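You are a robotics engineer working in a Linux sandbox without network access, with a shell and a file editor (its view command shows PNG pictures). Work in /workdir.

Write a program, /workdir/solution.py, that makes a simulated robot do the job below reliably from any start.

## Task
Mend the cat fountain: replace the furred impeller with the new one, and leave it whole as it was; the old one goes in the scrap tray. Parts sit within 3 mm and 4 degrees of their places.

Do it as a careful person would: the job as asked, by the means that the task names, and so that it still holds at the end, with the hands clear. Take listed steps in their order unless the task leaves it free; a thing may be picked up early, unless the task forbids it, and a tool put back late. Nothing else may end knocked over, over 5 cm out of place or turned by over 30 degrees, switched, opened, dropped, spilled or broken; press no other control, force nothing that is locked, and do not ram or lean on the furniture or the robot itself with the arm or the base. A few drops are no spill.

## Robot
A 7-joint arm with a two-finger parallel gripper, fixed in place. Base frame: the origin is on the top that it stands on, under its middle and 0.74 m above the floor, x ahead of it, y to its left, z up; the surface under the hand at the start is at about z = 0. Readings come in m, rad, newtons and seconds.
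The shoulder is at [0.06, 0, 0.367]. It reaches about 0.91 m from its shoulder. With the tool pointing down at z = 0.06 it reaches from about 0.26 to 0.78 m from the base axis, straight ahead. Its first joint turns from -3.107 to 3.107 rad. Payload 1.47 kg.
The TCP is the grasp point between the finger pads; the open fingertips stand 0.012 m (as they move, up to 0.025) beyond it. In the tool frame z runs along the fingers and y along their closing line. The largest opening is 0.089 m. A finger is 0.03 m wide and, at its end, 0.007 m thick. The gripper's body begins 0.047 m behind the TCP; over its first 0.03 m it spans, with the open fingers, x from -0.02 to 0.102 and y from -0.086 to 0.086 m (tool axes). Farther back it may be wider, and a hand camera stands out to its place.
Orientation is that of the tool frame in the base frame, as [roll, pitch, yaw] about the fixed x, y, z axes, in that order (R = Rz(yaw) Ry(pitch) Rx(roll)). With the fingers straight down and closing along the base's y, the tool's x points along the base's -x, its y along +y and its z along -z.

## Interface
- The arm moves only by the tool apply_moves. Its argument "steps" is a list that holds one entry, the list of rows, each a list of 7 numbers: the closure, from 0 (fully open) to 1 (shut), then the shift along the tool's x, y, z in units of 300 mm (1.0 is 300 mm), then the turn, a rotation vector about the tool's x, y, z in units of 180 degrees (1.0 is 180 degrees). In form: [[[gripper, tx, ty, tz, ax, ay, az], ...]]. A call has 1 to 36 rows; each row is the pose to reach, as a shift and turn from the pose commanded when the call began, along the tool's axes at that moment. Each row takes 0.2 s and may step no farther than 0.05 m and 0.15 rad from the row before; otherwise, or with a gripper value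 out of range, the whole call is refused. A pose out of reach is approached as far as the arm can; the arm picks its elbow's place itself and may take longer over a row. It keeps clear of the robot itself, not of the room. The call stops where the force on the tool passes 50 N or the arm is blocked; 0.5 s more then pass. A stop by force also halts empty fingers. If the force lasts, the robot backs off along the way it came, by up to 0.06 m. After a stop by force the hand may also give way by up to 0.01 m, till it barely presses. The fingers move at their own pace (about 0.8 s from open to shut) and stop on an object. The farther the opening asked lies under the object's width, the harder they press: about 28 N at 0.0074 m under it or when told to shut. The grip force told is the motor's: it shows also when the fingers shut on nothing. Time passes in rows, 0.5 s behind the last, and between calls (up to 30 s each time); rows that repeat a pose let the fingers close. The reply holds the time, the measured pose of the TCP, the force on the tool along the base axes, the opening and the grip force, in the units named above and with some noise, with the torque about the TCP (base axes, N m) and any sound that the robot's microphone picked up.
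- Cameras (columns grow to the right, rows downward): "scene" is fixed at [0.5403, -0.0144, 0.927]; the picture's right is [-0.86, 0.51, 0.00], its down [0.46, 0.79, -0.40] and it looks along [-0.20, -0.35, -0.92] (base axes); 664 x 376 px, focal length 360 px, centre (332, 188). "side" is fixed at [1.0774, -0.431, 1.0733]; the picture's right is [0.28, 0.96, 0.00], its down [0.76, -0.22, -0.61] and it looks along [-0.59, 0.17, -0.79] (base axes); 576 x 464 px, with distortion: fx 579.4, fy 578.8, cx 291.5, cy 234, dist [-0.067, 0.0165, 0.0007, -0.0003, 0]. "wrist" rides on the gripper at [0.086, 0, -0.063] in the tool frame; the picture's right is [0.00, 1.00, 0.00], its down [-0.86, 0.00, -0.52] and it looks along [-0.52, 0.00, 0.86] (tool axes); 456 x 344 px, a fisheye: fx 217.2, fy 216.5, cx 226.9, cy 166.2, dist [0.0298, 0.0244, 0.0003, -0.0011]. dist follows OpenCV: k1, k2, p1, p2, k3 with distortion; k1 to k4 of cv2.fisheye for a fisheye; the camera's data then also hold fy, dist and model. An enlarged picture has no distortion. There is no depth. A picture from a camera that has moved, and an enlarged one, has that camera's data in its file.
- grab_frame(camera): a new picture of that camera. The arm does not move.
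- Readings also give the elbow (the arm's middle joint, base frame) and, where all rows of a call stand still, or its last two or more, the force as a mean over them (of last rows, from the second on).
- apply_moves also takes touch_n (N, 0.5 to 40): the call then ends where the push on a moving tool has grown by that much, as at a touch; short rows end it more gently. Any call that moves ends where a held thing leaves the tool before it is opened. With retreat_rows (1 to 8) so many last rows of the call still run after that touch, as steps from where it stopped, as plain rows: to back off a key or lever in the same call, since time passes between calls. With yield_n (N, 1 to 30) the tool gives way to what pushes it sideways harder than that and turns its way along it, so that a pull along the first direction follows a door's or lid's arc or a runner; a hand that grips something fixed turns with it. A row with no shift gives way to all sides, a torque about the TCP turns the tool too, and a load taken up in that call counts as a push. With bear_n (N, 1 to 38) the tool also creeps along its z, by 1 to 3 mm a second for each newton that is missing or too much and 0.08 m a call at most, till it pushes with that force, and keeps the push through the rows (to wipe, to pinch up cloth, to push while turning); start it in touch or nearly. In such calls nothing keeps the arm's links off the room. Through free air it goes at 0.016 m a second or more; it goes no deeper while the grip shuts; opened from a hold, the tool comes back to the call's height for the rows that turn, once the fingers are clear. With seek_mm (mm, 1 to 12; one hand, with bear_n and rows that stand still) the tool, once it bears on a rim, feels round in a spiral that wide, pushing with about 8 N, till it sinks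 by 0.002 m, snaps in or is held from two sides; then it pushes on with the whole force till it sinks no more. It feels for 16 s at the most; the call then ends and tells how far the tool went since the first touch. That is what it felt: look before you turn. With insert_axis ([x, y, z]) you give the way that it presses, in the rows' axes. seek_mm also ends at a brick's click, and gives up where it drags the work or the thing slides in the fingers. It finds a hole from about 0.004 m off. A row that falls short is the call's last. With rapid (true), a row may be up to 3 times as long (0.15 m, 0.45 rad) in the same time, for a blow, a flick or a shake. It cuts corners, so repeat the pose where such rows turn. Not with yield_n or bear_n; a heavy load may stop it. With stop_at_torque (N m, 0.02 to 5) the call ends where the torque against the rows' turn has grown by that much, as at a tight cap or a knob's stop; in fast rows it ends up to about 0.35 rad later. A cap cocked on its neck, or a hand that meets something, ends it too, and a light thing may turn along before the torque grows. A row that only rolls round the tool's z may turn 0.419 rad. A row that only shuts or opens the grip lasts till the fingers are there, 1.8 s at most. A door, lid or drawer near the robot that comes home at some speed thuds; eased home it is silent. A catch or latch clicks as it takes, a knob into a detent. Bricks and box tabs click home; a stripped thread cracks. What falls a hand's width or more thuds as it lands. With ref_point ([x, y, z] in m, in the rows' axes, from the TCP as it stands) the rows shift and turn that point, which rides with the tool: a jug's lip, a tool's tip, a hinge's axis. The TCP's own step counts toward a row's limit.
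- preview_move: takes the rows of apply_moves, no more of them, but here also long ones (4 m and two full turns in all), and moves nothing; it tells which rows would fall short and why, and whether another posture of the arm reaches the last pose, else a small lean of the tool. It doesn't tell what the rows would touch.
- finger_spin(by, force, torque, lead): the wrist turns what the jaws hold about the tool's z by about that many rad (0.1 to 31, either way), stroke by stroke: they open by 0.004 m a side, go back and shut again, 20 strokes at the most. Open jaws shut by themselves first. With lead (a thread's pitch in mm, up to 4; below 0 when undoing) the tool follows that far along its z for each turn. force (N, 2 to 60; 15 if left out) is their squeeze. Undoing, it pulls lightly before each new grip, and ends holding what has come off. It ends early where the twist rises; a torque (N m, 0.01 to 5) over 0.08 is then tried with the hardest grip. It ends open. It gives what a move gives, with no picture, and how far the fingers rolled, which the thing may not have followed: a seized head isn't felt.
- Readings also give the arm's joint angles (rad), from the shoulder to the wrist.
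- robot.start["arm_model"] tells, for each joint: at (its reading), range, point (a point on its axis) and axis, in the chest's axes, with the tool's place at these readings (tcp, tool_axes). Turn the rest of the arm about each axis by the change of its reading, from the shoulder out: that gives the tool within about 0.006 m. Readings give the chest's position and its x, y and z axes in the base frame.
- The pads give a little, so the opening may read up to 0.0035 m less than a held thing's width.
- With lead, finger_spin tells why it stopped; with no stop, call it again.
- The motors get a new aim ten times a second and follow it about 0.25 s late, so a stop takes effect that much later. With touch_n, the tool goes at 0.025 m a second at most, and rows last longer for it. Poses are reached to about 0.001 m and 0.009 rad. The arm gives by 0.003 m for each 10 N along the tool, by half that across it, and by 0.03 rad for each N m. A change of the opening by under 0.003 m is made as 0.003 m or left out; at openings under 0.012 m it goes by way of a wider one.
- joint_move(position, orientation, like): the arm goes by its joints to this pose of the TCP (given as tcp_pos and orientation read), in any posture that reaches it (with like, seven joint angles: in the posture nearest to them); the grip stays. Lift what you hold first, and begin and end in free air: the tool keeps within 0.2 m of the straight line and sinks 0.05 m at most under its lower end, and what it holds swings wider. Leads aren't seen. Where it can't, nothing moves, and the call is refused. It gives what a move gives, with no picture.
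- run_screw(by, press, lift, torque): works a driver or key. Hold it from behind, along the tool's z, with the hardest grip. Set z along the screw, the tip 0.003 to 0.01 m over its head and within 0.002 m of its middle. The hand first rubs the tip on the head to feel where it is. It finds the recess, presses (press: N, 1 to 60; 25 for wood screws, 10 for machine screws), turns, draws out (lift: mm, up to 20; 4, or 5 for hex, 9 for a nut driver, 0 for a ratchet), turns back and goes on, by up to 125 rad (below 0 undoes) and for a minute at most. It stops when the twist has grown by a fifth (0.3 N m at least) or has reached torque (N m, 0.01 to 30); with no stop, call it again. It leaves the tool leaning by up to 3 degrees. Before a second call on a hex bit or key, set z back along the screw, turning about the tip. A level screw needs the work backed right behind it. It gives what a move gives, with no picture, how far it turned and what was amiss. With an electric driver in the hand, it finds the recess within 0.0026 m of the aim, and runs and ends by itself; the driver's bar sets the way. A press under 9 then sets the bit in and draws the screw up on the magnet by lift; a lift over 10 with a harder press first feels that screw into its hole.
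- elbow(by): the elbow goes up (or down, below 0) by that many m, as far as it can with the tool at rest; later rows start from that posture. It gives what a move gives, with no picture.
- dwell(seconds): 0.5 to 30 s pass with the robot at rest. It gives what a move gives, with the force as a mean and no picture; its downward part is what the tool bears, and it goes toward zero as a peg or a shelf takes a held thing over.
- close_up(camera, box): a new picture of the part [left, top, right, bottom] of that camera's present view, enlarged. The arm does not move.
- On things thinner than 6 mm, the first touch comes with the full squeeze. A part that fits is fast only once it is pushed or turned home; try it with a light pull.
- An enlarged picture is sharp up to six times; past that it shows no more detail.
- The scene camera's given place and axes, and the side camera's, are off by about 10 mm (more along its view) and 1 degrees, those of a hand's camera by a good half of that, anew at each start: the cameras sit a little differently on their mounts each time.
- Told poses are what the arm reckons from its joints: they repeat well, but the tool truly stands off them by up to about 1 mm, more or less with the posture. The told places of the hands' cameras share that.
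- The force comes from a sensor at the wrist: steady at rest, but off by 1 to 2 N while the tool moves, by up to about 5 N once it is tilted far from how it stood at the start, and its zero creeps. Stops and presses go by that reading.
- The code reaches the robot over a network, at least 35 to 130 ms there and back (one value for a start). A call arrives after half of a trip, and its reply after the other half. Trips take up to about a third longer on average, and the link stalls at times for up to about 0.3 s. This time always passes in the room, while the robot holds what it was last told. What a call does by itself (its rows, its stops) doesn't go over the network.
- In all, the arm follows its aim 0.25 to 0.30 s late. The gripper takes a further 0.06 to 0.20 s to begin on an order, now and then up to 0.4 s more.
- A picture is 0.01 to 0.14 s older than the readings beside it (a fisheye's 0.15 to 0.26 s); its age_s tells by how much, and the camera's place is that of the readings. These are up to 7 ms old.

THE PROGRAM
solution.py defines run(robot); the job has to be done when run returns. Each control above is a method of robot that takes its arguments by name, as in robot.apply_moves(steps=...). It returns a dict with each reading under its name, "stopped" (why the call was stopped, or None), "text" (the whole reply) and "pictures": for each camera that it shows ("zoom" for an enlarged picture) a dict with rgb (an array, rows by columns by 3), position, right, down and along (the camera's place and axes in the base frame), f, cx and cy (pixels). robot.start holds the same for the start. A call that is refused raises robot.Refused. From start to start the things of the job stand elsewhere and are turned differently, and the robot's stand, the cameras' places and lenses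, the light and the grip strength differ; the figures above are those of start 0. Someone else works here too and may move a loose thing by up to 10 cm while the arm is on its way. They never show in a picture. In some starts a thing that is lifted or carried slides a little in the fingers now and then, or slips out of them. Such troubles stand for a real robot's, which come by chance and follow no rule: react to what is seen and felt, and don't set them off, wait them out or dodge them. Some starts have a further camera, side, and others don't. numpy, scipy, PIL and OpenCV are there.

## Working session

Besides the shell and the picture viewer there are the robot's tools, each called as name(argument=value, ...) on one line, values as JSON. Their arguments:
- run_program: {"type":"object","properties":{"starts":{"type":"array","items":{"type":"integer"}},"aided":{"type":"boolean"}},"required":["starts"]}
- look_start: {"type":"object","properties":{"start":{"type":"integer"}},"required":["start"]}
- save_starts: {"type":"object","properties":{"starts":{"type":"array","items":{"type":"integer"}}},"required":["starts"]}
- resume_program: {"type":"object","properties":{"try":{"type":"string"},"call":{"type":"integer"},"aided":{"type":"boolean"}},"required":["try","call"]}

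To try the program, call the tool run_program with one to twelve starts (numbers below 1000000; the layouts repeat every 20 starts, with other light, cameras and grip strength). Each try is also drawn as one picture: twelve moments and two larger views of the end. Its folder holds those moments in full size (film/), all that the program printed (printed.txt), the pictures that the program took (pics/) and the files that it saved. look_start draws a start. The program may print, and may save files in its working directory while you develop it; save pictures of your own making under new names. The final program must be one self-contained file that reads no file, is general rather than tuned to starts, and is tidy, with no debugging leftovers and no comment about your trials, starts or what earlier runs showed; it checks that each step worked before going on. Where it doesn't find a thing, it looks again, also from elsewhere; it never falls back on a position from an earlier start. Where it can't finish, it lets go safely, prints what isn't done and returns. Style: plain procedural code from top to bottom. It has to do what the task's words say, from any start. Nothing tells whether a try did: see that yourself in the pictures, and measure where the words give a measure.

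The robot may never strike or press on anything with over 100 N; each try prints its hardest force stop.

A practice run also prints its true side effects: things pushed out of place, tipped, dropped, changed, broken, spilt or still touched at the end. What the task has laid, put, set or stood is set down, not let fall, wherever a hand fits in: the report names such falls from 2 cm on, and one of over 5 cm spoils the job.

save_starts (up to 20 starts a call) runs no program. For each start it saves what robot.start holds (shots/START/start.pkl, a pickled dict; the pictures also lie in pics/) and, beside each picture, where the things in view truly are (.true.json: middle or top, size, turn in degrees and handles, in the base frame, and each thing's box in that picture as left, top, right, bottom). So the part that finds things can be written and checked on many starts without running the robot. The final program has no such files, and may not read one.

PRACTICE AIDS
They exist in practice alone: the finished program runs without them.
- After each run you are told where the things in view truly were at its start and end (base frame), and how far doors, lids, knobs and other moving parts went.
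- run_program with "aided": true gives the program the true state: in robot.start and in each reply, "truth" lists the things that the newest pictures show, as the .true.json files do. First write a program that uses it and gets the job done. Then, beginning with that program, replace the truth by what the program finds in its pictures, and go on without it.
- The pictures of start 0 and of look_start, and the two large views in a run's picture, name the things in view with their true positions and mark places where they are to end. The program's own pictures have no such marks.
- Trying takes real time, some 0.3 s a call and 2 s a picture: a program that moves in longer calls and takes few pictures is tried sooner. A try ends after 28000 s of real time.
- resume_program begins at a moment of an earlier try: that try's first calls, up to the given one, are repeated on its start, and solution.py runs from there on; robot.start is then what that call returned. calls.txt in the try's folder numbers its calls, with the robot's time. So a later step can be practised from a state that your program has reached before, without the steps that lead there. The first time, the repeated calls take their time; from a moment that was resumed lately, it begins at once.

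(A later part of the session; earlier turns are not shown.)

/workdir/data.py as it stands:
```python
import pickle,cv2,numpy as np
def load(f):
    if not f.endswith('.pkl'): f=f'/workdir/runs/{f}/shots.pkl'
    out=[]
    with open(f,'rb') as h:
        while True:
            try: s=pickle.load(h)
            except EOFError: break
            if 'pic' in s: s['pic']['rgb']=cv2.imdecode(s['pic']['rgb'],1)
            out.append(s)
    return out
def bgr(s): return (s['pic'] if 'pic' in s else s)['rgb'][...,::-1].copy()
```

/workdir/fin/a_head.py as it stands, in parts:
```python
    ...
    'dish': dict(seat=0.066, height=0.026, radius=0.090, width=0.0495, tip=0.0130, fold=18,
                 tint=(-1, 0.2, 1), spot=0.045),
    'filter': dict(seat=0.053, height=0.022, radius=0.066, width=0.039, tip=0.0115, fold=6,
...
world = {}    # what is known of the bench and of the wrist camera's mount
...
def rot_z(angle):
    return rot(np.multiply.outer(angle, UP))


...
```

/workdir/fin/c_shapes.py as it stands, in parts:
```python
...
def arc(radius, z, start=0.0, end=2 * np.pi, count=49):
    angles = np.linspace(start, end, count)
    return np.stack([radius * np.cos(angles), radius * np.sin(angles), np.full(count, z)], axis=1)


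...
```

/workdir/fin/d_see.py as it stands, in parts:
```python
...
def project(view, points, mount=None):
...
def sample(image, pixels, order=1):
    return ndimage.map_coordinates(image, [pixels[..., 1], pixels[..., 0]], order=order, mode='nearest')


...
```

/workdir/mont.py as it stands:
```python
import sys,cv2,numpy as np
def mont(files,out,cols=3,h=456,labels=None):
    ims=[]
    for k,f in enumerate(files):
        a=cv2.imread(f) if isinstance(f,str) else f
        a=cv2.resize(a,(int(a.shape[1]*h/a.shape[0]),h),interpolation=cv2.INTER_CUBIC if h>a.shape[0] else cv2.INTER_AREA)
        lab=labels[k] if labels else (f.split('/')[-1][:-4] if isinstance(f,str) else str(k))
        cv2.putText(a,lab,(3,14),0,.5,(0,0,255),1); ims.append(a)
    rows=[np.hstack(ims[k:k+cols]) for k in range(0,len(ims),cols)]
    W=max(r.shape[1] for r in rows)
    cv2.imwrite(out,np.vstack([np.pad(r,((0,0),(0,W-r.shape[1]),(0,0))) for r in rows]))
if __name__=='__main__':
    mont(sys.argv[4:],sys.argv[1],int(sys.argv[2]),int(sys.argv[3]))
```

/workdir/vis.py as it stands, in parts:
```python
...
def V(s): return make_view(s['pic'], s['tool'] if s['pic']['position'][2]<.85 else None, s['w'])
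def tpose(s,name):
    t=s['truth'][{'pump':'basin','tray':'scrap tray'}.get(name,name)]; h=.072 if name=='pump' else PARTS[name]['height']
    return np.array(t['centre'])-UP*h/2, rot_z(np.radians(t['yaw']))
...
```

```bash
cd /workdir; cat src/b_move.py | sed -n 95,215p; cat src/c_aided.py
```

```text
    """Points on the outside of the hand, in tool axes."""
    half, end = width / 2, fingertip(width)
    points = []
    for side in (-1, 1):
        for x in (-0.015, 0.0, 0.015):
            points += [(x, side * (half + out), end - back)
                       for out, back in ((0, 0), (0.008, 0), (0.012, 0.025), (0.024, 0.04), (0.034, 0.06))]
            points += [(x * 1.3, side * (half + 0.042), z) for z in (-0.05, -0.08)]
        points += [(x, side * 0.018, z) for x in (0.07, 0.102) for z in (-0.047, -0.08)]
        points += [(x, side * 0.05, z) for x in (-0.038, 0.038) for z in (-0.065, -0.10, -0.14)]
        points += [(-0.062, side * 0.022, z) for z in (-0.09, -0.13)]
    points += [(0.086, 0.0, -0.045), (0.06, 0.0, -0.085), (0.04, 0.0, -0.06), (-0.04, 0.0, -0.06)]
    points += [(0.052 * np.cos(a), 0.052 * np.sin(a), z) for a in np.arange(8) * np.pi / 4 for z in (-0.17, -0.22)]
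    return np.array(points)


def part_points(name):
    """Points on the lower rim of a part, in its own axes."""
    around = np.arange(24) * np.pi / 12
    radius = PARTS[name]['radius']
    return np.array([(r * np.cos(a), r * np.sin(a), 0.0) for a in around for r in (radius, radius / 2)])


def wrist_point(p, R):
    """Where the forearm ends, for tool poses in rows."""
    z = R[..., 2]
    out = p - 0.247 * z - SHOULDER
    out = out - z * np.sum(out * z, axis=-1, keepdims=True)
    return p - 0.247 * z - 0.076 * out / np.linalg.norm(out, axis=-1, keepdims=True)


def reachable(p, R):
    span = np.linalg.norm(wrist_point(p, R) - SHOULDER, axis=-1)
    roll = wrap(np.arctan2(R[..., 1, 0], R[..., 0, 0]) - bearing(np.moveaxis(p, -1, 0)))
    return (span > 0.15) & (span < 0.639) & (np.abs(roll) < 2.6)


def awkwardness(p, R):
    """Grows as the wrist nears its stop, and as the tool lines up with the forearm (the arm wavers there)."""
    to_wrist = wrist_point(p, R) - SHOULDER
    span = np.linalg.norm(to_wrist, axis=-1)
    bend = np.arccos(np.clip((span ** 2 + 0.3512 ** 2 - 0.2977 ** 2) / (2 * span * 0.3512), -1, 1))
    dip = np.arcsin(-to_wrist[..., 2] / span) + bend + 0.2226
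    out = to_wrist * [1, 1, 0] / np.linalg.norm(to_wrist[..., :2], axis=-1, keepdims=True)
    forearm = out * np.cos(dip)[..., None] - UP * np.sin(dip)[..., None]
    kink = np.arccos(np.clip(np.sum(forearm * R[..., 2], axis=-1), -1, 1))
    roll = wrap(np.arctan2(R[..., 1, 0], R[..., 0, 0]) - bearing(np.moveaxis(p, -1, 0)))
    return 0.1 * roll ** 2 + 6 * np.maximum(0.35 - kink, 0)


def cylinder_gap(points, foot, radius, height, bore=0.0):
    r = np.linalg.norm(points[..., :2] - foot[:2], axis=-1)
    side, above = np.maximum(r - radius, bore - r if bore else -1.0), points[..., 2] - foot[2] - height
    return np.where((side > 0) & (above > 0), np.hypot(side, above), np.maximum(side, above))


def gaps(points, ignore=()):
    """Distance of points from the nearest thing on the bench."""
    cells = np.moveaxis((points - GRID_LOW) / CELL, -1, 0)
    gap = ndimage.map_coordinates(world['distance'], cells, order=1, mode='nearest')
    gap = gap + np.maximum(points[..., 2] - GRID_SHAPE[2] * CELL + CELL, 0)
    if 'basin' not in ignore:
        gap = np.minimum(gap, cylinder_gap(points, world['basin'][0], BASIN_RADIUS + 0.002, BASIN_HEIGHT, 0.078))
    for name, (foot, _) in where.items():
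        if name not in ignore:
            gap = np.minimum(gap, cylinder_gap(points, foot, PARTS[name]['radius'], PARTS[name]['height']))
    return gap


def hand_room(p, R, width, ignore=(), load=None):
    """Least distance of the hand, the forearm and a load from all else, for tool poses in rows."""
    local = hand_points(width) if load is None else np.vstack([hand_points(width), load])
    points = p[..., None, :] + np.einsum('...ij,nj->...ni', R, local)
    room = gaps(points, ignore).min(axis=-1)
    wrist = wrist_point(p, R)
    inward = (SHOULDER + 0.25 * UP - wrist)
    inward /= np.linalg.norm(inward, axis=-1, keepdims=True)
    for back in (0.0, 0.08, 0.16):
        room = np.minimum(room, gaps(wrist + back * inward, ignore) - 0.055)
    return room


def stack(poses):
    return np.array([p for p, _ in poses]), np.array([R for _, R in poses])


def travel(p, R, load=None, width=None, ignore=()):
    """Go up as far as needed, across, and down to a tool pose."""
    start = arm['p'], arm['R']
    width = arm['width'] if width is None else width
    options = []
    for level in np.arange(min(start[0][2], p[2]), 0.46, 0.01):
        a = np.array([*start[0][:2], max(start[0][2], level)]), start[1]
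        b = np.array([*p[:2], max(p[2], level)]), R
        poses = glide(a, b)
        P, Rs = stack([a] + swing(a, b, 30))
        room = hand_room(P, Rs, max(width, arm['width']), ignore, load)
        wanted = np.minimum(0.02, min(room[0], room[-1]) + 0.02 * np.sin(np.linspace(0, np.pi, len(room))) * 3)
        short = np.max(np.maximum(wanted, 0.006) - room)
        span = np.linalg.norm(wrist_point(P, Rs) - SHOULDER, axis=-1).max()
        if span < 0.646 or not options:
            options.append((max(short, 0.0), level, a, poses))
        if short <= 0:
            break
    short, _, a, poses = min(options, key=lambda option: option[:2])
    note('travel level %.3f short %.3f' % (_, short))  #DEBUG
    arm['width'] = width
    if a[0][2] > start[0][2] + 0.001 and not move(a[0], rest=0):
        return False
    if poses[-1][0][2] < p[2] + 0.001:
        arrived = follow(poses + poses[-1:] * 2)
    else:
        arrived = follow(poses) and move(p, rest=2)
    catch_up()
    return arrived


def true_pose(name):
    t = TRUTH[name]
    h = PARTS[name]['height'] if name in PARTS else BASIN_HEIGHT
    return np.array(t['centre']) - UP * h / 2, rot_z(np.radians(t['yaw']))


SHOTS = []
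def store(r, tag, key, **kw):
    import pickle
    pic = dict(r['pictures'][key]); pic['rgb'] = cv2.imencode('.png', pic['rgb'])[1]
    with open('shots.pkl', 'ab') as f:
        pickle.dump(dict(tag=tag, pic=pic, truth=dict(TRUTH), seen=[TRUE_NAMES.get(t['name'], t['name']) for t in r.get('truth', [])], tool=measured(), w=arm['reply']['grip_width'], t=arm['reply']['t'], held=arm.get('held'), **kw), f)


def snap(cam='wrist', tag='', name=None):
    r = arm['robot'].grab_frame(camera=cam)
    seen = keep_truth(r)
    store(r, tag, cam, name=name)
    if name in seen and name in PARTS and PARTS[name]['radius'] < .05:
        pic = r['pictures'][cam]
        d = np.array(seen[name]['centre']) - pic['position'] - (UP * .02 if name == 'cover' else 0)
        c = np.array([pic['right'], pic['down'], pic['along']]) @ d
        th = np.arctan2(np.hypot(c[0], c[1]), c[2]); k = 217 * th * (1 + .03 * th * th) / np.hypot(c[0], c[1])
        u, v = 226.9 + k * c[0], 166.2 + k * c[1]; h = 217 * (PARTS[name]['radius'] + (.025 if name == 'cover' else .016)) / np.linalg.norm(d)
        store(arm['robot'].close_up(camera='wrist', box=[float(max(0, u - h)), float(max(0, v - h)), float(min(456, u + h)), float(min(344, v + h))]), tag, 'zoom', name=name)
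    return seen


def polar(r, a, z):
    return np.array([SHOULDER[0] + r * np.cos(a), r * np.sin(a), z])


def survey():
    keep_truth(arm['robot'].start)
    b = true_pose('basin')[0]
    p = np.array([*(SHOULDER[:2] + (b - SHOULDER)[:2] * 0.85), 0.42])
    R = tool_down(bearing(p))
    arm['reply'] = arm['robot'].joint_move(position=p.tolist(), orientation=Rotation.from_matrix(R).as_euler('xyz').tolist(), like=[float(bearing(p)), 0, 0, 1.7, 0, 1.4, 0])
    arm['p'], arm['R'] = p, R
    log(arm['reply'])
    snap('scene', 'survey'); snap('side', 'survey'); a = bearing(b)
    for r, da, lean in ((.55, -.42, .4), (.55, 0, .4), (.55, .42, .4), (.3, .8, .3), (.3, 0, .3), (.3, -.8, .3)):
        follow(glide((arm['p'], arm['R']), (polar(r, a + da, .42), tool_down(a + da, lean)))); follow([(arm['p'], arm['R'])]*2); snap(tag='survey')
    follow(glide((arm['p'], arm['R']), (b + UP * .42, tool_down(a))))
    aided_map()
    world['basin'] = true_pose('basin')
    for name in ('spout', 'dish', 'filter', 'carrier', 'cover', 'old impeller'):
        where[name] = world['basin'][0] + UP * PARTS[name]['seat'], world['basin'][1]
    where['new impeller'] = true_pose('new impeller')
    b = world['basin'][0]
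    for da, z in ((-1.5, .24), (0, .28), (1.5, .24), (0, .18)):
        travel(b + UP * z, tool_down(a + da)); snap(tag='calib')


def aided_map():
    G = np.stack(np.meshgrid(*[GRID_LOW[k] + CELL * np.arange(GRID_SHAPE[k]) for k in range(3)], indexing='ij'), -1)
    t = TRUTH['scrap tray inside']; tc = np.array(t['top']) * [1, 1, 0]; Rt = rot_z(np.radians(t['yaw']))
    if (true_pose('basin')[0] - tc) @ Rt[:, 0] < 0: Rt = Rt @ rot_z(np.pi)
    world['tray'] = tc, Rt
    L = (G - tc) @ Rt
    occ = (abs(L[..., 0]) < .057) & (abs(L[..., 1]) < .042) & (L[..., 2] < .023) & ~((abs(L[..., 0]) < .05) & (abs(L[..., 1]) < .035))
    occ |= (np.hypot(L[..., 0] - .08, L[..., 1] - .18) < .09) & (L[..., 2] < .19) & ((L[..., 2] > .06) | (np.hypot(L[..., 0] - .08, L[..., 1] - .18) < .055))
    occ |= (np.hypot(L[..., 0] + .04, L[..., 1] + .2) < .025) & (L[..., 2] < .02)
    occ |= (L[..., 1] < -.42)
    world['bench'] = ((abs(L[..., 1] + .05) < .36) & (L[..., 0] > -.38) & (L[..., 0] < .9))[..., 0]
    tray = (abs(L[..., 0]) < .057) & (abs(L[..., 1]) < .042)
    t = TRUTH['cat fountain leaflet']; Rl = rot_z(np.radians(t['yaw'])); c = np.array(t['centre']) * [1, 1, 0]
    if Rl[:, 1] @ Rt[:, 1] < 0: Rl = Rl @ rot_z(np.pi)
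    L = (G - c) @ Rl
    occ |= (abs(L[..., 0]) < .215) & (abs(L[..., 1]) < .1) & (L[..., 2] < np.minimum(.27, (.103 - L[..., 1]) * 1.96))
    occ |= (G[..., 0] > -.14) & (G[..., 0] < .15) & (G[..., 1] > -.15) & (G[..., 1] < .21) & (G[..., 2] < .105)
    occ |= np.hypot(G[..., 0] - .06, G[..., 1]) < .08
    world['distance'] = ndimage.distance_transform_edt(~occ) * CELL - CELL / 2
    world['bench'] &= ~tray[..., 0]
    world['edge'] = ndimage.distance_transform_edt(world['bench']) * CELL


def locate(name):
    seen = snap(tag='locate', name=name)
    if name not in seen: note('NOT SEEN', name); return where[name]
    return true_pose(name)


def locate_basin():
    world['basin'] = true_pose('basin')


def in_hand(name, grasp):
    seen = snap(tag='hand', name=name)
    if name not in seen: note('NOT SEEN in hand', name); return grasp
    p, R = measured()
    t = seen[name]
    c = R.T @ (np.array(t['centre']) - p)
    exp = grasp[0] + grasp[1][:, 2] * PARTS[name]['height'] / 2
    note('INHAND', name, 'off mm', ((c - exp) * 1000).round(1), 'tilt', t['tilt'], 'yaw', round(np.degrees(wrap(np.radians(t['yaw']) - heading(R @ grasp[1]))), 1), 'w', arm['reply']['grip_width'])
    if np.linalg.norm(c - exp) > .02: 
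        note('LOST', t); raise Stuck('lost')
    if np.linalg.norm(c - exp) > .0017: return grasp[0] + c - exp, grasp[1]
    return grasp
```

```bash
cd /workdir; cat src/d_job_aided.py; cat src/a_head.py | sed -n 1,40p; cat info.txt | head -60
```

```text
def grasp_for(name, lean):
    """Pose of the part in the tool, up to a turn about its axis."""
    part = PARTS[name]
    R = tool_down(0.0, lean)
    tcp = UP * (part['tip'] + 0.015 * abs(np.sin(lean))) - R[:, 2] * fingertip(part['width'])
    return -R.T @ tcp, R.T


def tool_for(foot, yaws, grasp):
    """Tool poses, one for each yaw of the part, that stand the held part upright at foot."""
    R = np.array([rot_z(a) for a in np.atleast_1d(yaws)]) @ grasp[1].T
    return np.asarray(foot)[..., None, :] - R @ grasp[0], R


YAWS = np.radians(np.arange(-180, 180, 10))
INSIDE = ('spout', 'dish', 'filter', 'carrier', 'cover', 'old impeller')


def pose_cost(p, R, width, ignore, rise=0.06):
    R = np.broadcast_to(R, p.shape + (3,))
    room = np.minimum(hand_room(p, R, width, ignore), hand_room(p + UP * rise, R, width, ignore))
    ok = reachable(p, R) & reachable(p + UP * rise, R) & (room > 0.004)
    return np.where(ok, 100 * np.maximum(0.025 - room, 0) + awkwardness(p, R), np.inf)


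def neighbours(name, foot):
    return [n for n, (f, _) in where.items() if n == name or np.linalg.norm((f - foot)[:2]) < 0.015]


def plan(name, feet, costs, yaws):
    """Best lean, tool yaw at the part, destination and part yaw there."""
    foot, Rp = where[name]
    width = PARTS[name]['width'] + 0.02
    best = (np.inf,)
    for lean in (0, .1, -.1, .2, -.2, .3, -.3, .4, .5):
        extra = 6 * abs(lean)
        if extra + costs.min() > best[0]: break
        g = grasp_for(name, lean)
        here = YAWS if name != 'spout' else heading(Rp) + np.radians(np.arange(10, 370, 20))
        if 'impeller' in name: here = heading(Rp) + np.radians(np.arange(0, 360, 60)); 
        if 'impeller' in name and lean > .1: here = YAWS
        p, R = tool_for(foot, here, g)
        c0 = pose_cost(p, R, width, neighbours(name, foot))
        if not np.isfinite(c0).any(): continue
        if yaws is None:
            p, R = tool_for(feet, YAWS[::2], g)
            c1 = pose_cost(p, R, width, neighbours(name, feet[0]) if len(feet) == 1 else [name]) + costs[:, None]
            i = np.argmin(c0); j, k = np.unravel_index(np.argmin(c1), c1.shape)
            tot = c0[i] + c1[j, k] + extra
            cand = (tot, lean, here[i], feet[j], YAWS[::2][k] + heading(Rp) - here[i])
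        else:
            T = (np.asarray(yaws)[None] + here[:, None] - heading(Rp))
            p, R = tool_for(feet[0], T.ravel(), g)
            c = pose_cost(p, R, width, neighbours(name, feet[0])).reshape(T.shape) + c0[:, None]
            i, k = np.unravel_index(np.argmin(c), c.shape)
            cand = (c[i, k] + extra, lean, here[i], feet[0], yaws[k])
        if cand[0] < best[0]: best = cand
    if not np.isfinite(best[0]): raise Stuck('no way to move the ' + name)
    note('plan', name, 'cost %.2f lean %.1f' % best[:2], best[3].round(3))
    arm['cost'] = best[0]
    return best[1:]


def free_spots(name, reserve=()):
    radius = PARTS[name]['radius']
    b = world['basin'][0]
    ij = np.argwhere(world['edge'] > max(radius * 0.7, 0.05))
    feet = np.c_[GRID_LOW[:2] + ij * CELL, np.zeros(len(ij))]
    feet = feet[(np.linalg.norm(feet - b, axis=1) < .5) & (np.linalg.norm((feet - SHOULDER)[:, :2], axis=1) < .8)]
    feet = feet[np.linalg.norm(feet - b, axis=1) > BASIN_RADIUS + radius]
    room = np.min([gaps(feet + UP * z, [name]) for z in np.arange(0.0, .11, .02)], axis=0) - radius
    for f, r in reserve: room = np.minimum(room, np.linalg.norm(feet - f, axis=1) - r - radius)
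    cost = 100 * np.maximum((0.025 if radius > .05 else .05) - room, 0) + 2 * np.linalg.norm(feet - b, axis=1)
    cost += 30 * np.maximum(np.linalg.norm((feet - SHOULDER)[:, :2], axis=1) - .69, 0) * .1
    keep = np.flatnonzero(room > 0.008)
    keep = keep[np.argsort(cost[keep])][:600]
    if not len(keep): raise Stuck('no room')
    return feet[keep], cost[keep]


def transfer(name, feet, costs=None, yaws=None, seat=False):
    part = PARTS[name]
    costs = np.zeros(len(feet)) if costs is None else costs
    for attempt in range(3):
        lean, yaw, dest, dest_yaw = plan(name, feet, costs, yaws)
        g = grasp_for(name, lean)
        foot, Rp = where[name]
        p, R = tool_for(foot, yaw, g); p, R = p[0], R[0]
        hover = max(part['height'] - part['tip'] + 0.02, .05)
        if foot[2] > .01 and name != 'old impeller' and np.linalg.norm((foot - world['basin'][0])[:2]) < .02: hover = max(hover, RISER_TOP + .012 - foot[2] - part['tip'])
        travel(p + UP * hover, R, width=part['width'] + 0.02, ignore=neighbours(name, foot) if name=='old impeller' else ())
        where[name] = locate(name)
        if np.linalg.norm(where[name][0] - foot) < 0.005: break
        note('MOVED', name); locate_basin(); aided_map()
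        for n in INSIDE:
            if n != name and n in where and np.linalg.norm((where[n][0] - foot)[:2]) < .01: where[n] = where[n][0] + (where[name][0] - foot) * [1, 1, 0], where[n][1]
    foot, Rp = where[name]
    p = tool_for(foot, yaw, g)[0][0]
    settle(p + UP * hover, R)
    if not move(p + UP * .002, touch_n=5): raise Stuck('touched ' + name)
    settle(p, R)
    g = R.T @ (foot - measured()[0]) * [1, 0, 1], g[1]
    set_fingers(part['width'] - 0.012)
    grasp = g[0], R.T @ Rp
    del where[name]; arm['held'] = name
    if name == 'cover' and not seat:
        for k in range(12):
            shift_up(0.001, rest=2)
            if 'pop' in arm['reply']['text']: break
        in_hand(name, grasp); locate_basin()
    b = world['basin'][0]
    free = RISER_TOP + 0.012 if 'cover' in where and where['cover'][0][2] > .01 else BASIN_HEIGHT + .012
    inside = np.linalg.norm((foot - b)[:2]) < .02
    shift_up(free - foot[2] if inside else 0.02, step=0.02)
    grasp = in_hand(name, grasp)
    load = grasp[0] + part_points(name) @ grasp[1].T
    p, R = tool_for(dest, dest_yaw, grasp); p, R = p[0], R[0]
    over = (free - dest[2]) if seat else 0.02
    travel(p + UP * over, R, load)
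    grasp = in_hand(name, grasp)
    if seat: locate_basin(); dest = np.array([*world['basin'][0][:2], dest[2]])
    p = tool_for(dest, dest_yaw, grasp)[0][0]
    settle(p + UP * over, R)
    if move(p + UP * .005, touch_n=4, step=.004 if seat else .03, rest=0): move(p - UP * 0.006, touch_n=2.5, step=.0012)
    note('SET', name, 'height over seat %.4f' % (measured()[0][2] - p[2]))
    if name == 'cover' and seat:
        for n in (8, 15, 25, 35):
            follow([(arm['p'], arm['R'])] * 6, bear_n=n); arm['p'], arm['R'] = measured()
        for k in range(12):
            shift_up(max(0.001, force()[2] * .0002), rest=2)
            if force()[2] < -2.5: break
        shift_up(-0.001)
    set_fingers(part['width'] + 0.016)
    where[name] = dest, rot_z(dest_yaw)
    shift_up(max(part['height'] - part['tip'] + 0.015, (RISER_TOP + .012 - dest[2] - part['tip']) if seat else 0))
    move(arm['p'], rest=1); arm['held'] = None; snap(tag='done', name=name)
    note('DONE', name, TRUTH[name]['centre'], TRUTH[name]['yaw'], TRUTH[name]['tilt'], 'wanted', dest.round(3))


def run(robot):
    arm.update(robot=robot, reply=robot.start, width=OPENING, heard='')
    arm['p'], arm['R'] = measured()
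    try:
        survey()
        yaw0 = heading(world['basin'][1])
        res = []; spots = {}
        for name in ('dish', 'carrier', 'filter'):
            try:
                spot = plan(name, *free_spots(name, res), None)[2]
                if name == 'dish' or arm['cost'] < 1.6: res.append((spot, PARTS[name]['radius'])); spots[name] = spot
            except Stuck: pass
        note('SPOTS', list(spots))
        transfer('spout', *free_spots('spout', res))
        transfer('dish', spots['dish'][None])
        if 'filter' not in spots and 'carrier' in spots: spots['filter'] = spots.pop('carrier')
        transfer('filter', spots.get('filter', where['dish'][0] + UP * .026)[None])
        transfer('carrier', spots.get('carrier', where['filter'][0] + UP * .022 if 'filter' not in spots else where['dish'][0] + UP * .026)[None])
        transfer('cover', *free_spots('cover'))
        tc, Rt = world['tray']
        feet = np.array([tc + Rt @ [x, y, TRAY_FLOOR] for x in np.linspace(-.03, .03, 7) for y in (-.012, 0, .012)])
        transfer('old impeller', feet, 20 * np.linalg.norm(feet - tc, axis=1))
        for name in ('new impeller', 'cover', 'carrier', 'filter', 'dish', 'spout'):
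            yaws = yaw0 + (np.arange(6) * np.pi / 3 if name == 'new impeller' else np.zeros(1))
            transfer(name, (world['basin'][0] + UP * PARTS[name]['seat'])[None], None, yaws, seat=True)
        shift_up(.1); snap(); snap('scene')
    except Stuck as e:
        print('STUCK', e); snap(); snap('scene'); snap('side')
"""Mend the cat fountain: take it apart, swap the impeller, put it together again."""
import cv2
import numpy as np
from scipy import ndimage, optimize
from scipy.spatial.transform import Rotation

# The parts, in metres. seat: height of the foot in the whole fountain; width: where the fingers
# take it; tip: height of the fingertips over the foot; fold: its turning symmetry.
PARTS = {
    'spout': dict(seat=0.092, height=0.031, radius=0.0235, width=0.0465, tip=0.008, fold=9),
    'dish': dict(seat=0.066, height=0.026, radius=0.090, width=0.049, tip=0.0125, fold=18),
    'filter': dict(seat=0.053, height=0.022, radius=0.066, width=0.039, tip=0.0105, fold=6),
    'carrier': dict(seat=0.050, height=0.030, radius=0.081, width=0.027, tip=0.010, fold=24),
    'cover': dict(seat=0.019, height=0.089, radius=0.026, width=0.016, tip=0.042, fold=36),
    'old impeller': dict(seat=0.014, height=0.027, radius=0.011, width=0.022, tip=0.015, fold=6),
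    'new impeller': dict(seat=0.014, height=0.027, radius=0.011, width=0.022, tip=0.015, fold=6),
}
BASIN_RADIUS, BASIN_HEIGHT = 0.088, 0.072
RISER_TOP, PUMP_TOP = 0.108, 0.026
TRAY_INSIDE, TRAY_FLOOR, TRAY_HEIGHT = (0.100, 0.070), 0.004, 0.022

OPENING = 0.0887
SHOULDER = np.array([0.06, 0.0, 0.367])
UP = np.array([0.0, 0.0, 1.0])
CELL = 0.01
GRID_LOW = np.array([-0.8, -1.0, 0.0])
GRID_SHAPE = (180, 200, 30)

arm = {}      # the robot, its commanded pose and grip, and its last reply
world = {}    # what is known of the bench: obstacles, the basin, the tray
where = {}    # part name -> (foot position, rotation), for the parts that are not in the hand


class Stuck(Exception):
    """A step cannot be finished."""


# ---------------------------------------------------------------- geometry

def rot(vector):
0 (376, 664, 3) True {"position": [0.5403, -0.0144, 0.927], "right": [-0.8618, 0.5072, 0.0], "down": [0.4644, 0.789, -0.4023], "along": [-0.2041, -0.3467, -0.9155], "f": 360.2, "cx": 332.0, "cy": 188.0, "age_s": 0.11}
1 (376, 664, 3) True {"position": [0.6292, -0.2104, 0.9536], "right": [-0.3398, 0.9405, 0.0], "down": [0.8971, 0.3241, -0.3003], "along": [-0.2824, -0.102, -0.9539], "f": 429.6, "cx": 332.0, "cy": 188.0, "age_s": 0.016}
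2 (376, 664, 3) True {"position": [0.4136, -0.5479, 0.9613], "right": [0.44, 0.898, 0.0], "down": [0.8494, -0.4161, -0.3247], "along": [-0.2915, 0.1428, -0.9458], "f": 516.5, "cx": 332.0, "cy": 188.0, "age_s": 0.025}
3 (376, 664, 3) True {"position": [0.4368, 0.038, 0.9627], "right": [-0.9978, 0.0667, 0.0], "down": [0.0634, 0.9492, -0.3082], "along": [-0.0206, -0.3075, -0.9513], "f": 491.5, "cx": 332.0, "cy": 188.0, "age_s": 0.117}
4 (376, 664, 3) True {"position": [0.3611, -0.1132, 0.939], "right": [0.7794, -0.6265, 0.0], "down": [-0.6018, -0.7486, -0.2782], "along": [0.1743, 0.2168, -0.9605], "f": 453.3, "cx": 332.0, "cy": 188.0, "age_s": 0.032}
5 (376, 664, 3) True {"position": [0.3557, -0.5809, 0.9577], "right": [0.6931, 0.7208, 0.0], "down": [0.6909, -0.6643, -0.2852], "along": [-0.2056, 0.1977, -0.9585], "f": 419.3, "cx": 332.0, "cy": 188.0, "age_s": 0.083}
6 (376, 664, 3) True {"position": [0.523, -0.0762, 0.9436], "right": [-0.667, 0.745, 0.0], "down": [0.7139, 0.6392, -0.2859], "along": [-0.213, -0.1907, -0.9583], "f": 436.9, "cx": 332.0, "cy": 188.0, "age_s": 0.093}
7 (376, 664, 3) True {"position": [0.2716, 0.6216, 0.9854], "right": [-0.999, 0.0438, 0.0], "down": [0.0421, 0.9603, -0.2757], "along": [-0.0121, -0.2755, -0.9612], "f": 372.2, "cx": 332.0, "cy": 188.0, "age_s": 0.027}
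8 (376, 664, 3) True {"position": [0.358, -0.5769, 0.9349], "right": [0.5378, 0.843, 0.0], "down": [0.796, -0.5079, -0.3292], "along": [-0.2776, 0.1771, -0.9442], "f": 386.6, "cx": 332.0, "cy": 188.0, "age_s": 0.109}
9 (376, 664, 3) True {"position": [0.3813, -0.3284, 0.951], "right": [-0.7285, 0.685, 0.0], "down": [0.6716, 0.7143, -0.1969], "along": [-0.1349, -0.1434, -0.9804], "f": 516.5, "cx": 332.0, "cy": 188.0, "age_s": 0.082}
10 (376, 664, 3) True {"position": [0.783, -0.1046, 0.9154], "right": [-0.3972, 0.9177, 0.0], "down": [0.8507, 0.3682, -0.3751], "along": [-0.3443, -0.149, -0.927], "f": 379.9, "cx": 332.0, "cy": 188.0, "age_s": 0.024}
11 (376, 664, 3) True {"position": [0.5385, -0.0608, 0.9457], "right": [-0.6983, 0.7158, 0.0], "down": [0.6828, 0.6662, -0.3], "along": [-0.2148, -0.2095, -0.9539], "f": 516.5, "cx": 332.0, "cy": 188.0, "age_s": 0.076}
12 (376, 664, 3) True {"position": [0.4642, -0.4637, 0.9324], "right": [0.0929, 0.9957, 0.0], "down": [0.968, -0.0903, -0.2343], "along": [-0.2333, 0.0218, -0.9722], "f": 485.1, "cx": 332.0, "cy": 188.0, "age_s": 0.094}
13 (376, 664, 3) True {"position": [0.9027, -0.26, 1.301], "right": [0.1128, 0.9936, 0.0], "down": [0.9337, -0.106, -0.3419], "along": [-0.3397, 0.0386, -0.9397], "f": 516.5, "cx": 332.0, "cy": 188.0, "age_s": 0.074}
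14 (376, 664, 3) True {"position": [0.5989, 0.3453, 0.9723], "right": [0.4291, 0.9033, 0.0], "down": [0.8517, -0.4046, -0.333], "along": [-0.3008, 0.1429, -0.9429], "f": 454.9, "cx": 332.0, "cy": 188.0, "age_s": 0.018}
15 (376, 664, 3) True {"position": [0.322, -0.3839, 1.0005], "right": [0.8394, -0.5435, 0.0], "down": [-0.5278, -0.8151, -0.239], "along": [0.1299, 0.2006, -0.971], "f": 428.6, "cx": 332.0, "cy": 188.0, "age_s": 0.092}
16 (376, 664, 3) True {"position": [0.4534, -0.2769, 1.0348], "right": [-0.694, 0.72, 0.0], "down": [0.7, 0.6747, -0.2339], "along": [-0.1684, -0.1623, -0.9723], "f": 391.9, "cx": 332.0, "cy": 188.0, "age_s": 0.039}
17 (376, 664, 3) True {"position": [0.4073, -0.7666, 0.9458], "right": [0.7268, 0.6868, 0.0], "down": [0.6317, -0.6685, -0.3925], "along": [-0.2696, 0.2853, -0.9198], "f": 488.2, "cx": 332.0, "cy": 188.0, "age_s": 0.06}
18 (376, 664, 3) True {"position": [0.5479, -0.0787, 0.9949], "right": [-0.7261, 0.6876, 0.0], "down": [0.6683, 0.7057, -0.2354], "along": [-0.1619, -0.1709, -0.9719], "f": 515.9, "cx": 332.0, "cy": 188.0, "age_s": 0.046}
19 (376, 664, 3) True {"position": [0.5667, 0.1136, 1.0058], "right": [-0.958, 0.2866, 0.0], "down": [0.2861, 0.9563, -0.0604], "along": [-0.0173, -0.0578, -0.9982], "f": 448.7, "cx": 332.0, "cy": 188.0, "age_s": 0.086}
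0
    fountain basin [0.496, -0.318, 0.036] [0.176, 0.176, 0.072] 74.0
    new impeller [0.636, -0.213, 0.014] [0.022, 0.022, 0.027] 44.0
    drinking dish [0.496, -0.318, 0.079] [0.18, 0.18, 0.026] 74.0
    flower spout [0.496, -0.318, 0.108] [0.047, 0.047, 0.031] 74.0
    scrap tray inside [0.226, -0.113, 0.004] [0.1, 0.07] -45.0
    cat fountain leaflet [0.297, -0.47, 0.133] [0.42, 0.193, 0.265] 132.0
    cedar ring [0.057, -0.226, 0.008] [0.042, 0.042, 0.015] -136.0
1
    fountain basin [0.462, -0.353, 0.036] [0.176, 0.176, 0.072] 130.0
    new impeller [0.581, -0.535, 0.014] [0.022, 0.022, 0.027] 120.0
    drinking dish [0.462, -0.353, 0.079] [0.18, 0.18, 0.026] 130.0
    flower spout [0.462, -0.353, 0.108] [0.047, 0.047, 0.031] 130.0
    scrap tray inside [0.191, -0.219, 0.004] [0.1, 0.07] -45.0
    cat fountain leaflet [0.187, -0.553, 0.133] [0.42, 0.193, 0.265] 133.0
    scrap tray [0.191, -0.219, 0.011] [0.11, 0.08, 0.022] 135.0
    cedar ring [0.021, -0.332, 0.008] [0.042, 0.042, 0.015] -136.0
    jade cutting [0.375, -0.149, 0.094] [0.125, 0.128, 0.189] -27.0
2
    fountain basin [0.173, -0.491, 0.036] [0.176, 0.176, 0.072] 59.0
    new impeller [0.204, -0.655, 0.014] [0.022, 0.022, 0.027] -109.0
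    drinking dish [0.173, -0.491, 0.079] [0.18, 0.18, 0.026] 59.0
    flower spout [0.173, -0.491, 0.108] [0.047, 0.047, 0.031] 59.0
    scrap tray inside [0.08, -0.19, 0.004] [0.1, 0.07] -90.0
    cat fountain leaflet [-0.121, -0.576, 0.133] [0.42, 0.193, 0.265] 96.0
    jade cutting [0.26, -0.27, 0.094] [0.125, 0.128, 0.189] -73.0
    scrap tray [0.08, -0.19, 0.011] [0.11, 0.08, 0.022] 90.0
    cedar ring [-0.12, -0.15, 0.008] [0.042, 0.042, 0.015] 179.0
3
    fountain basin [0.485, -0.378, 0.036] [0.176, 0.176, 0.072] -173.0
    new impeller [0.58, -0.579, 0.014] [0.022, 0.022, 0.027] -168.0
    drinking dish [0.485, -0.378, 0.079] [0.18, 0.18, 0.026] -173.0
    flower spout [0.485, -0.378, 0.108] [0.047, 0.047, 0.031] -173.0
    scrap tray inside [0.191, -0.148, 0.004] [0.1, 0.07] -45.0
    cat fountain leaflet [0.206, -0.455, 0.133] [0.42, 0.193, 0.265] 137.0
    jade cutting [0.375, -0.078, 0.094] [0.125, 0.128, 0.189] -27.0
    scrap tray [0.191, -0.148, 0.011] [0.11, 0.08, 0.022] 135.0
4
    fountain basin [0.428, 0.099, 0.036] [0.176, 0.176, 0.072] 13.0
    new impeller [0.307, -0.094, 0.014] [0.022, 0.022, 0.027] -26.0
```

View /workdir/start0/pics/000_scene.png

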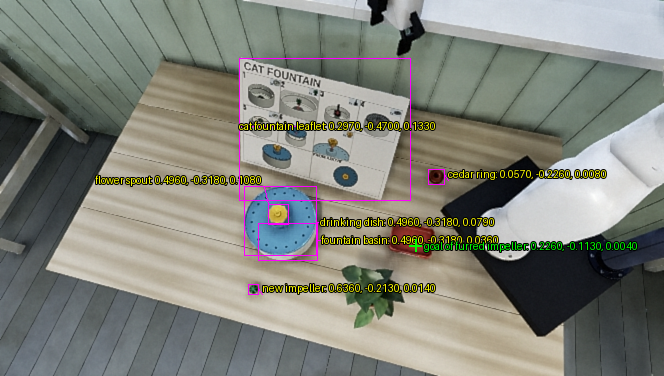

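```bash
cd /workdir; sed -i 's/tint=(-1, 0.2, 1), spot=0.045/tint=(-1, 0.5, 1), spot=0.045/' fin/a_head.py
cat > e.py <<'E'
from vis import *
ims=[]
for r in ('012_start43','013_start55'):
    S=load(r); ims+= [bgr(s) for s in S[-6:]]
mont(ims,'v1.png',3,300)
E
python e.py; nproc; free -g
```

```text
2
               total        used        free      shared  buff/cache   available
Mem:               3           0           3           0           0           3
Swap:              0           0           0
```

View /workdir/v1.png

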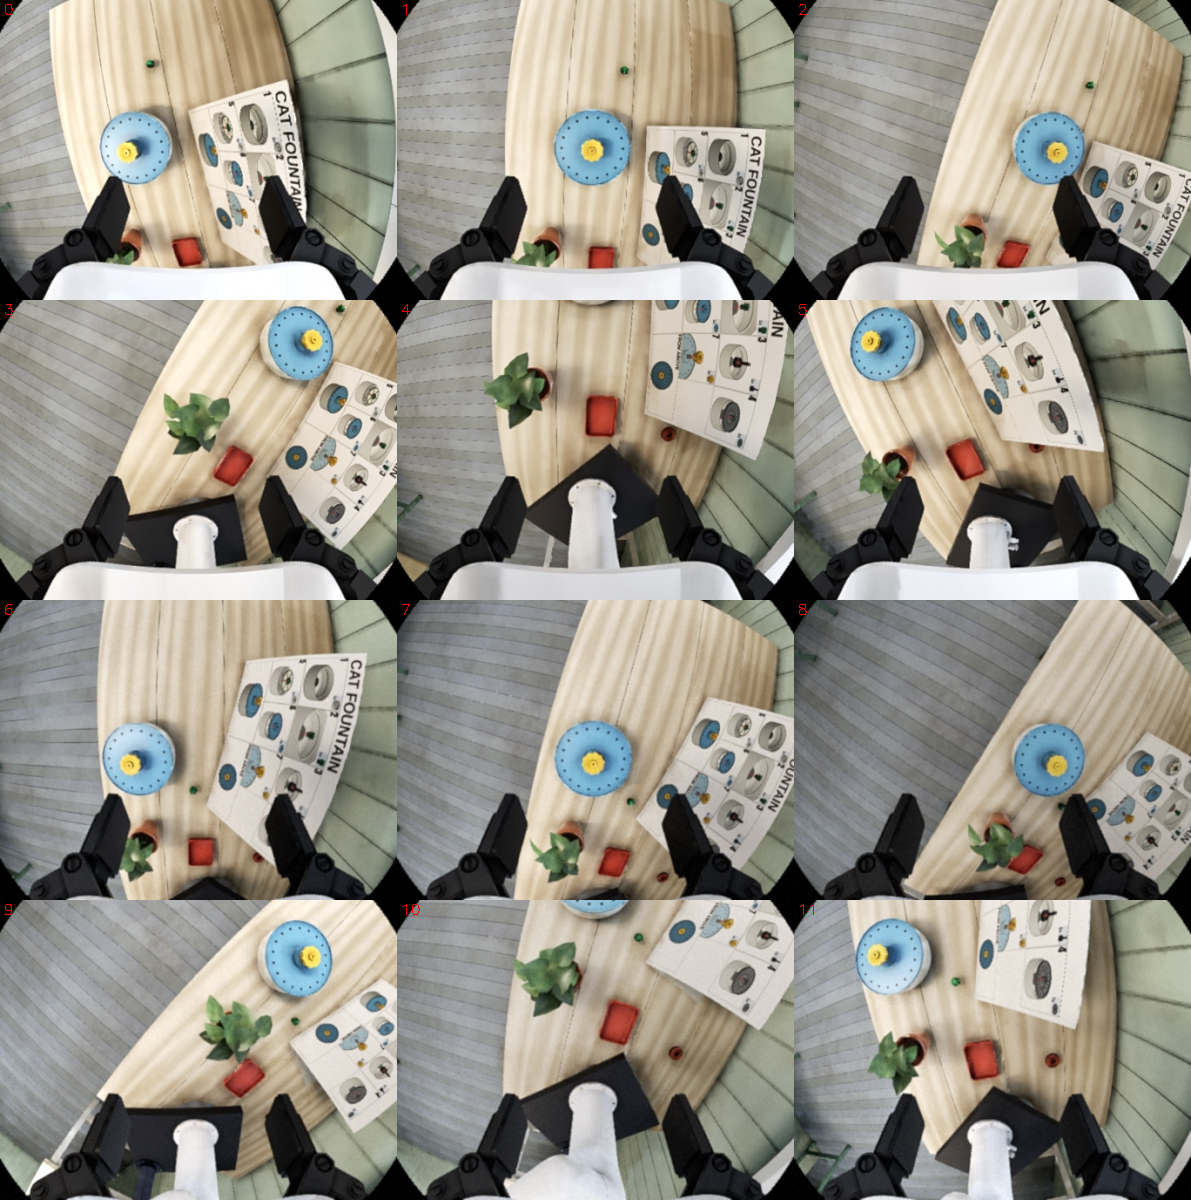

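```bash
cd /workdir; cat > sv.py <<'E'
from vis import *
import glob
RUNS=sorted([d.split('/')[-1] for d in glob.glob('/workdir/runs/01[123]_*') if int(d.split('start')[1]) not in (42,47,54)],key=lambda r:int(r.split('start')[1]))
M2=pickle.load(open('/workdir/mounts2.pkl','rb'))
def survey(r):
    S=load(r); world['mount']=np.array(M2[r] if r in M2 else M2[int(r.split('start')[1])])
    return S,[V(s) for s in S[-6:]]
E
cat > e.py <<'E'
from sv import *
print(list(M2)[:3])
ims=[]
for r in RUNS:
    S,W=survey(r); v=W[3]
    b=tpose(S[-1],'dish')[0]*[1,1,0]
    ring=np.vstack([arc(.13,0),arc(.16,0)])+b
    L=cv2.GaussianBlur(v['log'],(0,0),1.2)
    warm=L@np.float32([.6,.4,-1]); br=L.mean(2)
    ref=np.median(np.concatenate([sample(w['log']@np.float32([.6,.4,-1]),project(w,ring)) for w in W[:3]]))
    print(r,round(ref,2),end='; ')
    im=cv2.applyColorMap(np.clip((warm-ref)/.5*255+128,0,255).astype(np.uint8),cv2.COLORMAP_TURBO)
    ims+=[im]
mont(ims,'v1.png',5,200,[r[-2:] for r in RUNS])
E
python e.py
```

```text
['011_start40', '011_start49', '012_start41']
011_start40 0.13; 012_start41 0.16; 012_start43 0.16; 012_start44 0.19; 012_start45 0.15; 012_start46 0.1; 012_start48 0.13; 011_start49 0.21; 012_start50 0.16; 013_start51 0.19; 013_start52 0.22; 013_start53 0.17; 013_start55 0.14; 013_start56 0.17; 013_start57 0.13; 013_start58 0.14; 013_start59 0.23; 
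```

View /workdir/v1.png

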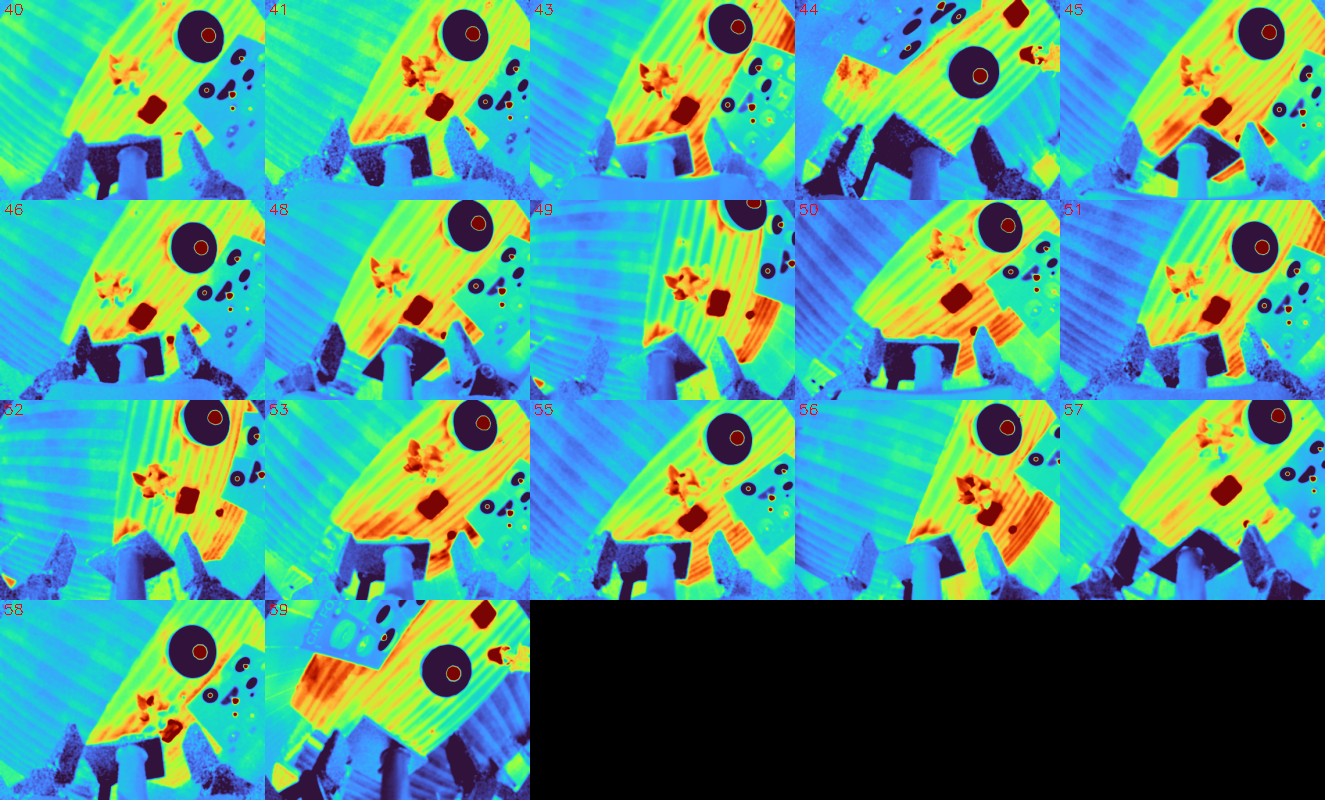

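```bash
cd /workdir; cat >> sv.py <<'E'
def frames(s):
    T=s['truth']; t=T.get('scrap tray inside') or T['scrap tray']; tc=np.array(t.get('top',t.get('centre')))*[1,1,0]; Rt=rot_z(np.radians(t['yaw']))
    b=np.array(T['fountain basin']['centre'])*[1,1,0]
    if abs((b-tc)@Rt[:,0])<abs((b-tc)@Rt[:,1]): Rt=Rt@rot_z(np.pi/2)
    if (b-tc)@Rt[:,0]<0: Rt=Rt@rot_z(np.pi)
    t=T['cat fountain leaflet']; Rl=rot_z(np.radians(t['yaw'])); c=np.array(t['centre'])*[1,1,0]
    if Rl[:,1]@Rt[:,1]<0: Rl=Rl@rot_z(np.pi)
    return b,tc,Rt,c,Rl
E
cat > e.py <<'E'
from sv import *
rng=np.random.default_rng(0); ims=[]
for r in RUNS[::2][:8]:
    S,W=survey(r); b,tc,Rt,c,Rl=frames(S[-1])
    im=np.full((330,330,3),255,np.uint8)
    z=rng.uniform(.01,.25,1500)
    P=dict(leaf=(c+np.c_[rng.uniform(-.19,.19,1500),.097-z/1.96,z]@Rl.T,(0,0,255)),
      floor=(tc+np.c_[rng.uniform(0,.9,600),rng.uniform(.36,.6,600),np.zeros(600)]@Rt.T,(255,0,0)),
      wall=(tc+np.c_[rng.uniform(.65,.9,300),np.full(300,-.42),rng.uniform(.03,.2,300)]@Rt.T,(0,160,0)))
    T=tc+np.c_[rng.uniform(.2,.8,3000),rng.uniform(-.4,.29,3000),np.zeros(3000)]@Rt.T
    L=(T-c)@Rl; T=T[(np.linalg.norm(T-b,axis=1)>.14)&((L[:,1]>.11)|(abs(L[:,0])>.36))]
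    P['table']=(T[:900],(0,120,200))
    for k,(X,col) in P.items():
        for v in W[:3]:
            Lg=cv2.GaussianBlur(v['log'],(0,0),1.5); px=project(v,X); px=px[sample(v['open'],px,0)>0]
            w=sample(Lg@np.float32([.6,.4,-1]),px); br=np.exp(sample(Lg[...,1],px))-20
            for x,y in zip(br,w): cv2.circle(im,(int(x*1.28),int(260-y*450)),0,col,-1)
    cv2.line(im,(0,260),(330,260),(0,0,0)); cv2.line(im,(0,170),(330,170),(180,180,180)); ims.append(im)
mont(ims,'v1.png',4,330,[r[-2:] for r in RUNS[::2]])
E
python e.py
```

```text
Traceback (most recent call last):
  File "/workdir/e.py", line 4, in <module>
    S,W=survey(r); b,tc,Rt,c,Rl=frames(S[-1])
                                ~~~~~~^^^^^^^
  File "/workdir/sv.py", line 10, in frames
    b=np.array(T['fountain basin']['centre'])*[1,1,0]
               ~^^^^^^^^^^^^^^^^^^
KeyError: 'fountain basin'
```

View /workdir/v1.png

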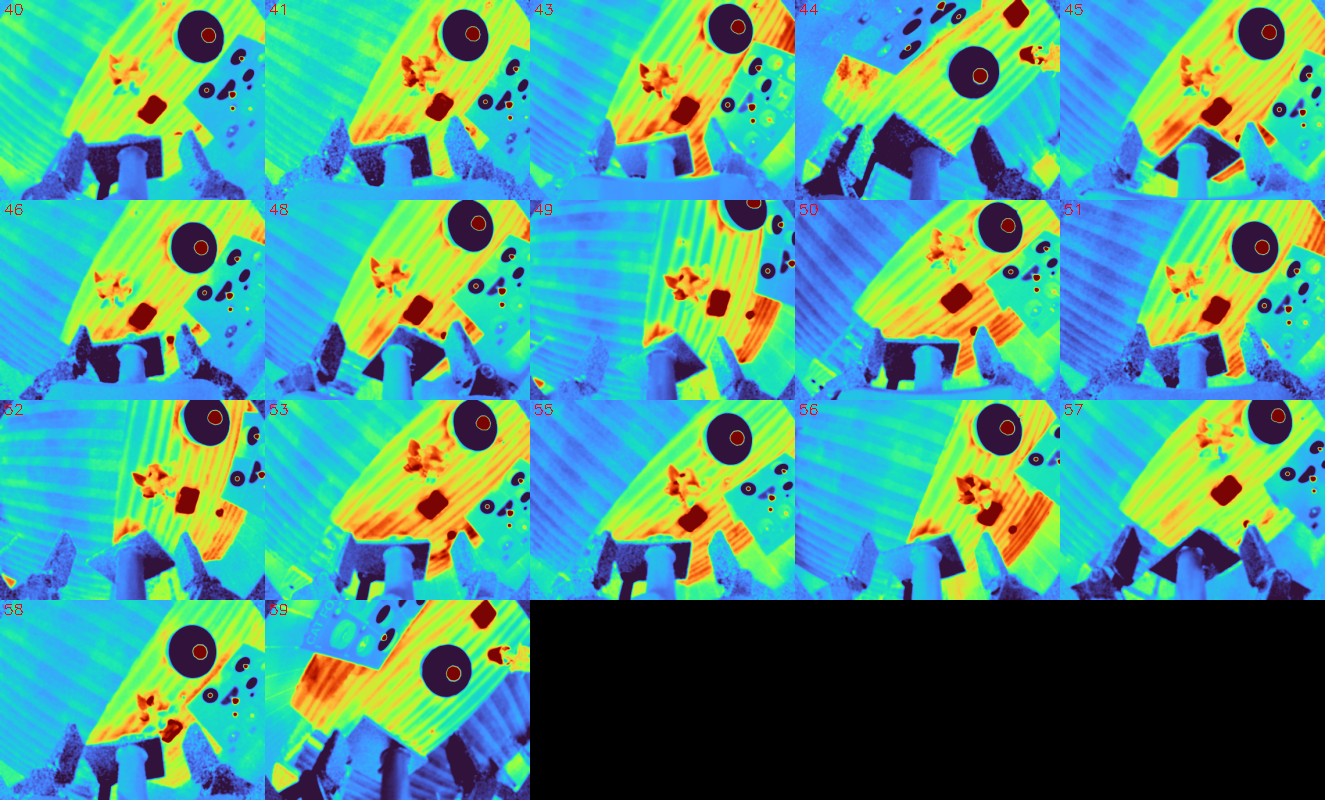

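```bash
cd /workdir; sed -i "s/T\['fountain basin'\]/T['dish']/" sv.py; python e.py
```

```text
(no output)
```

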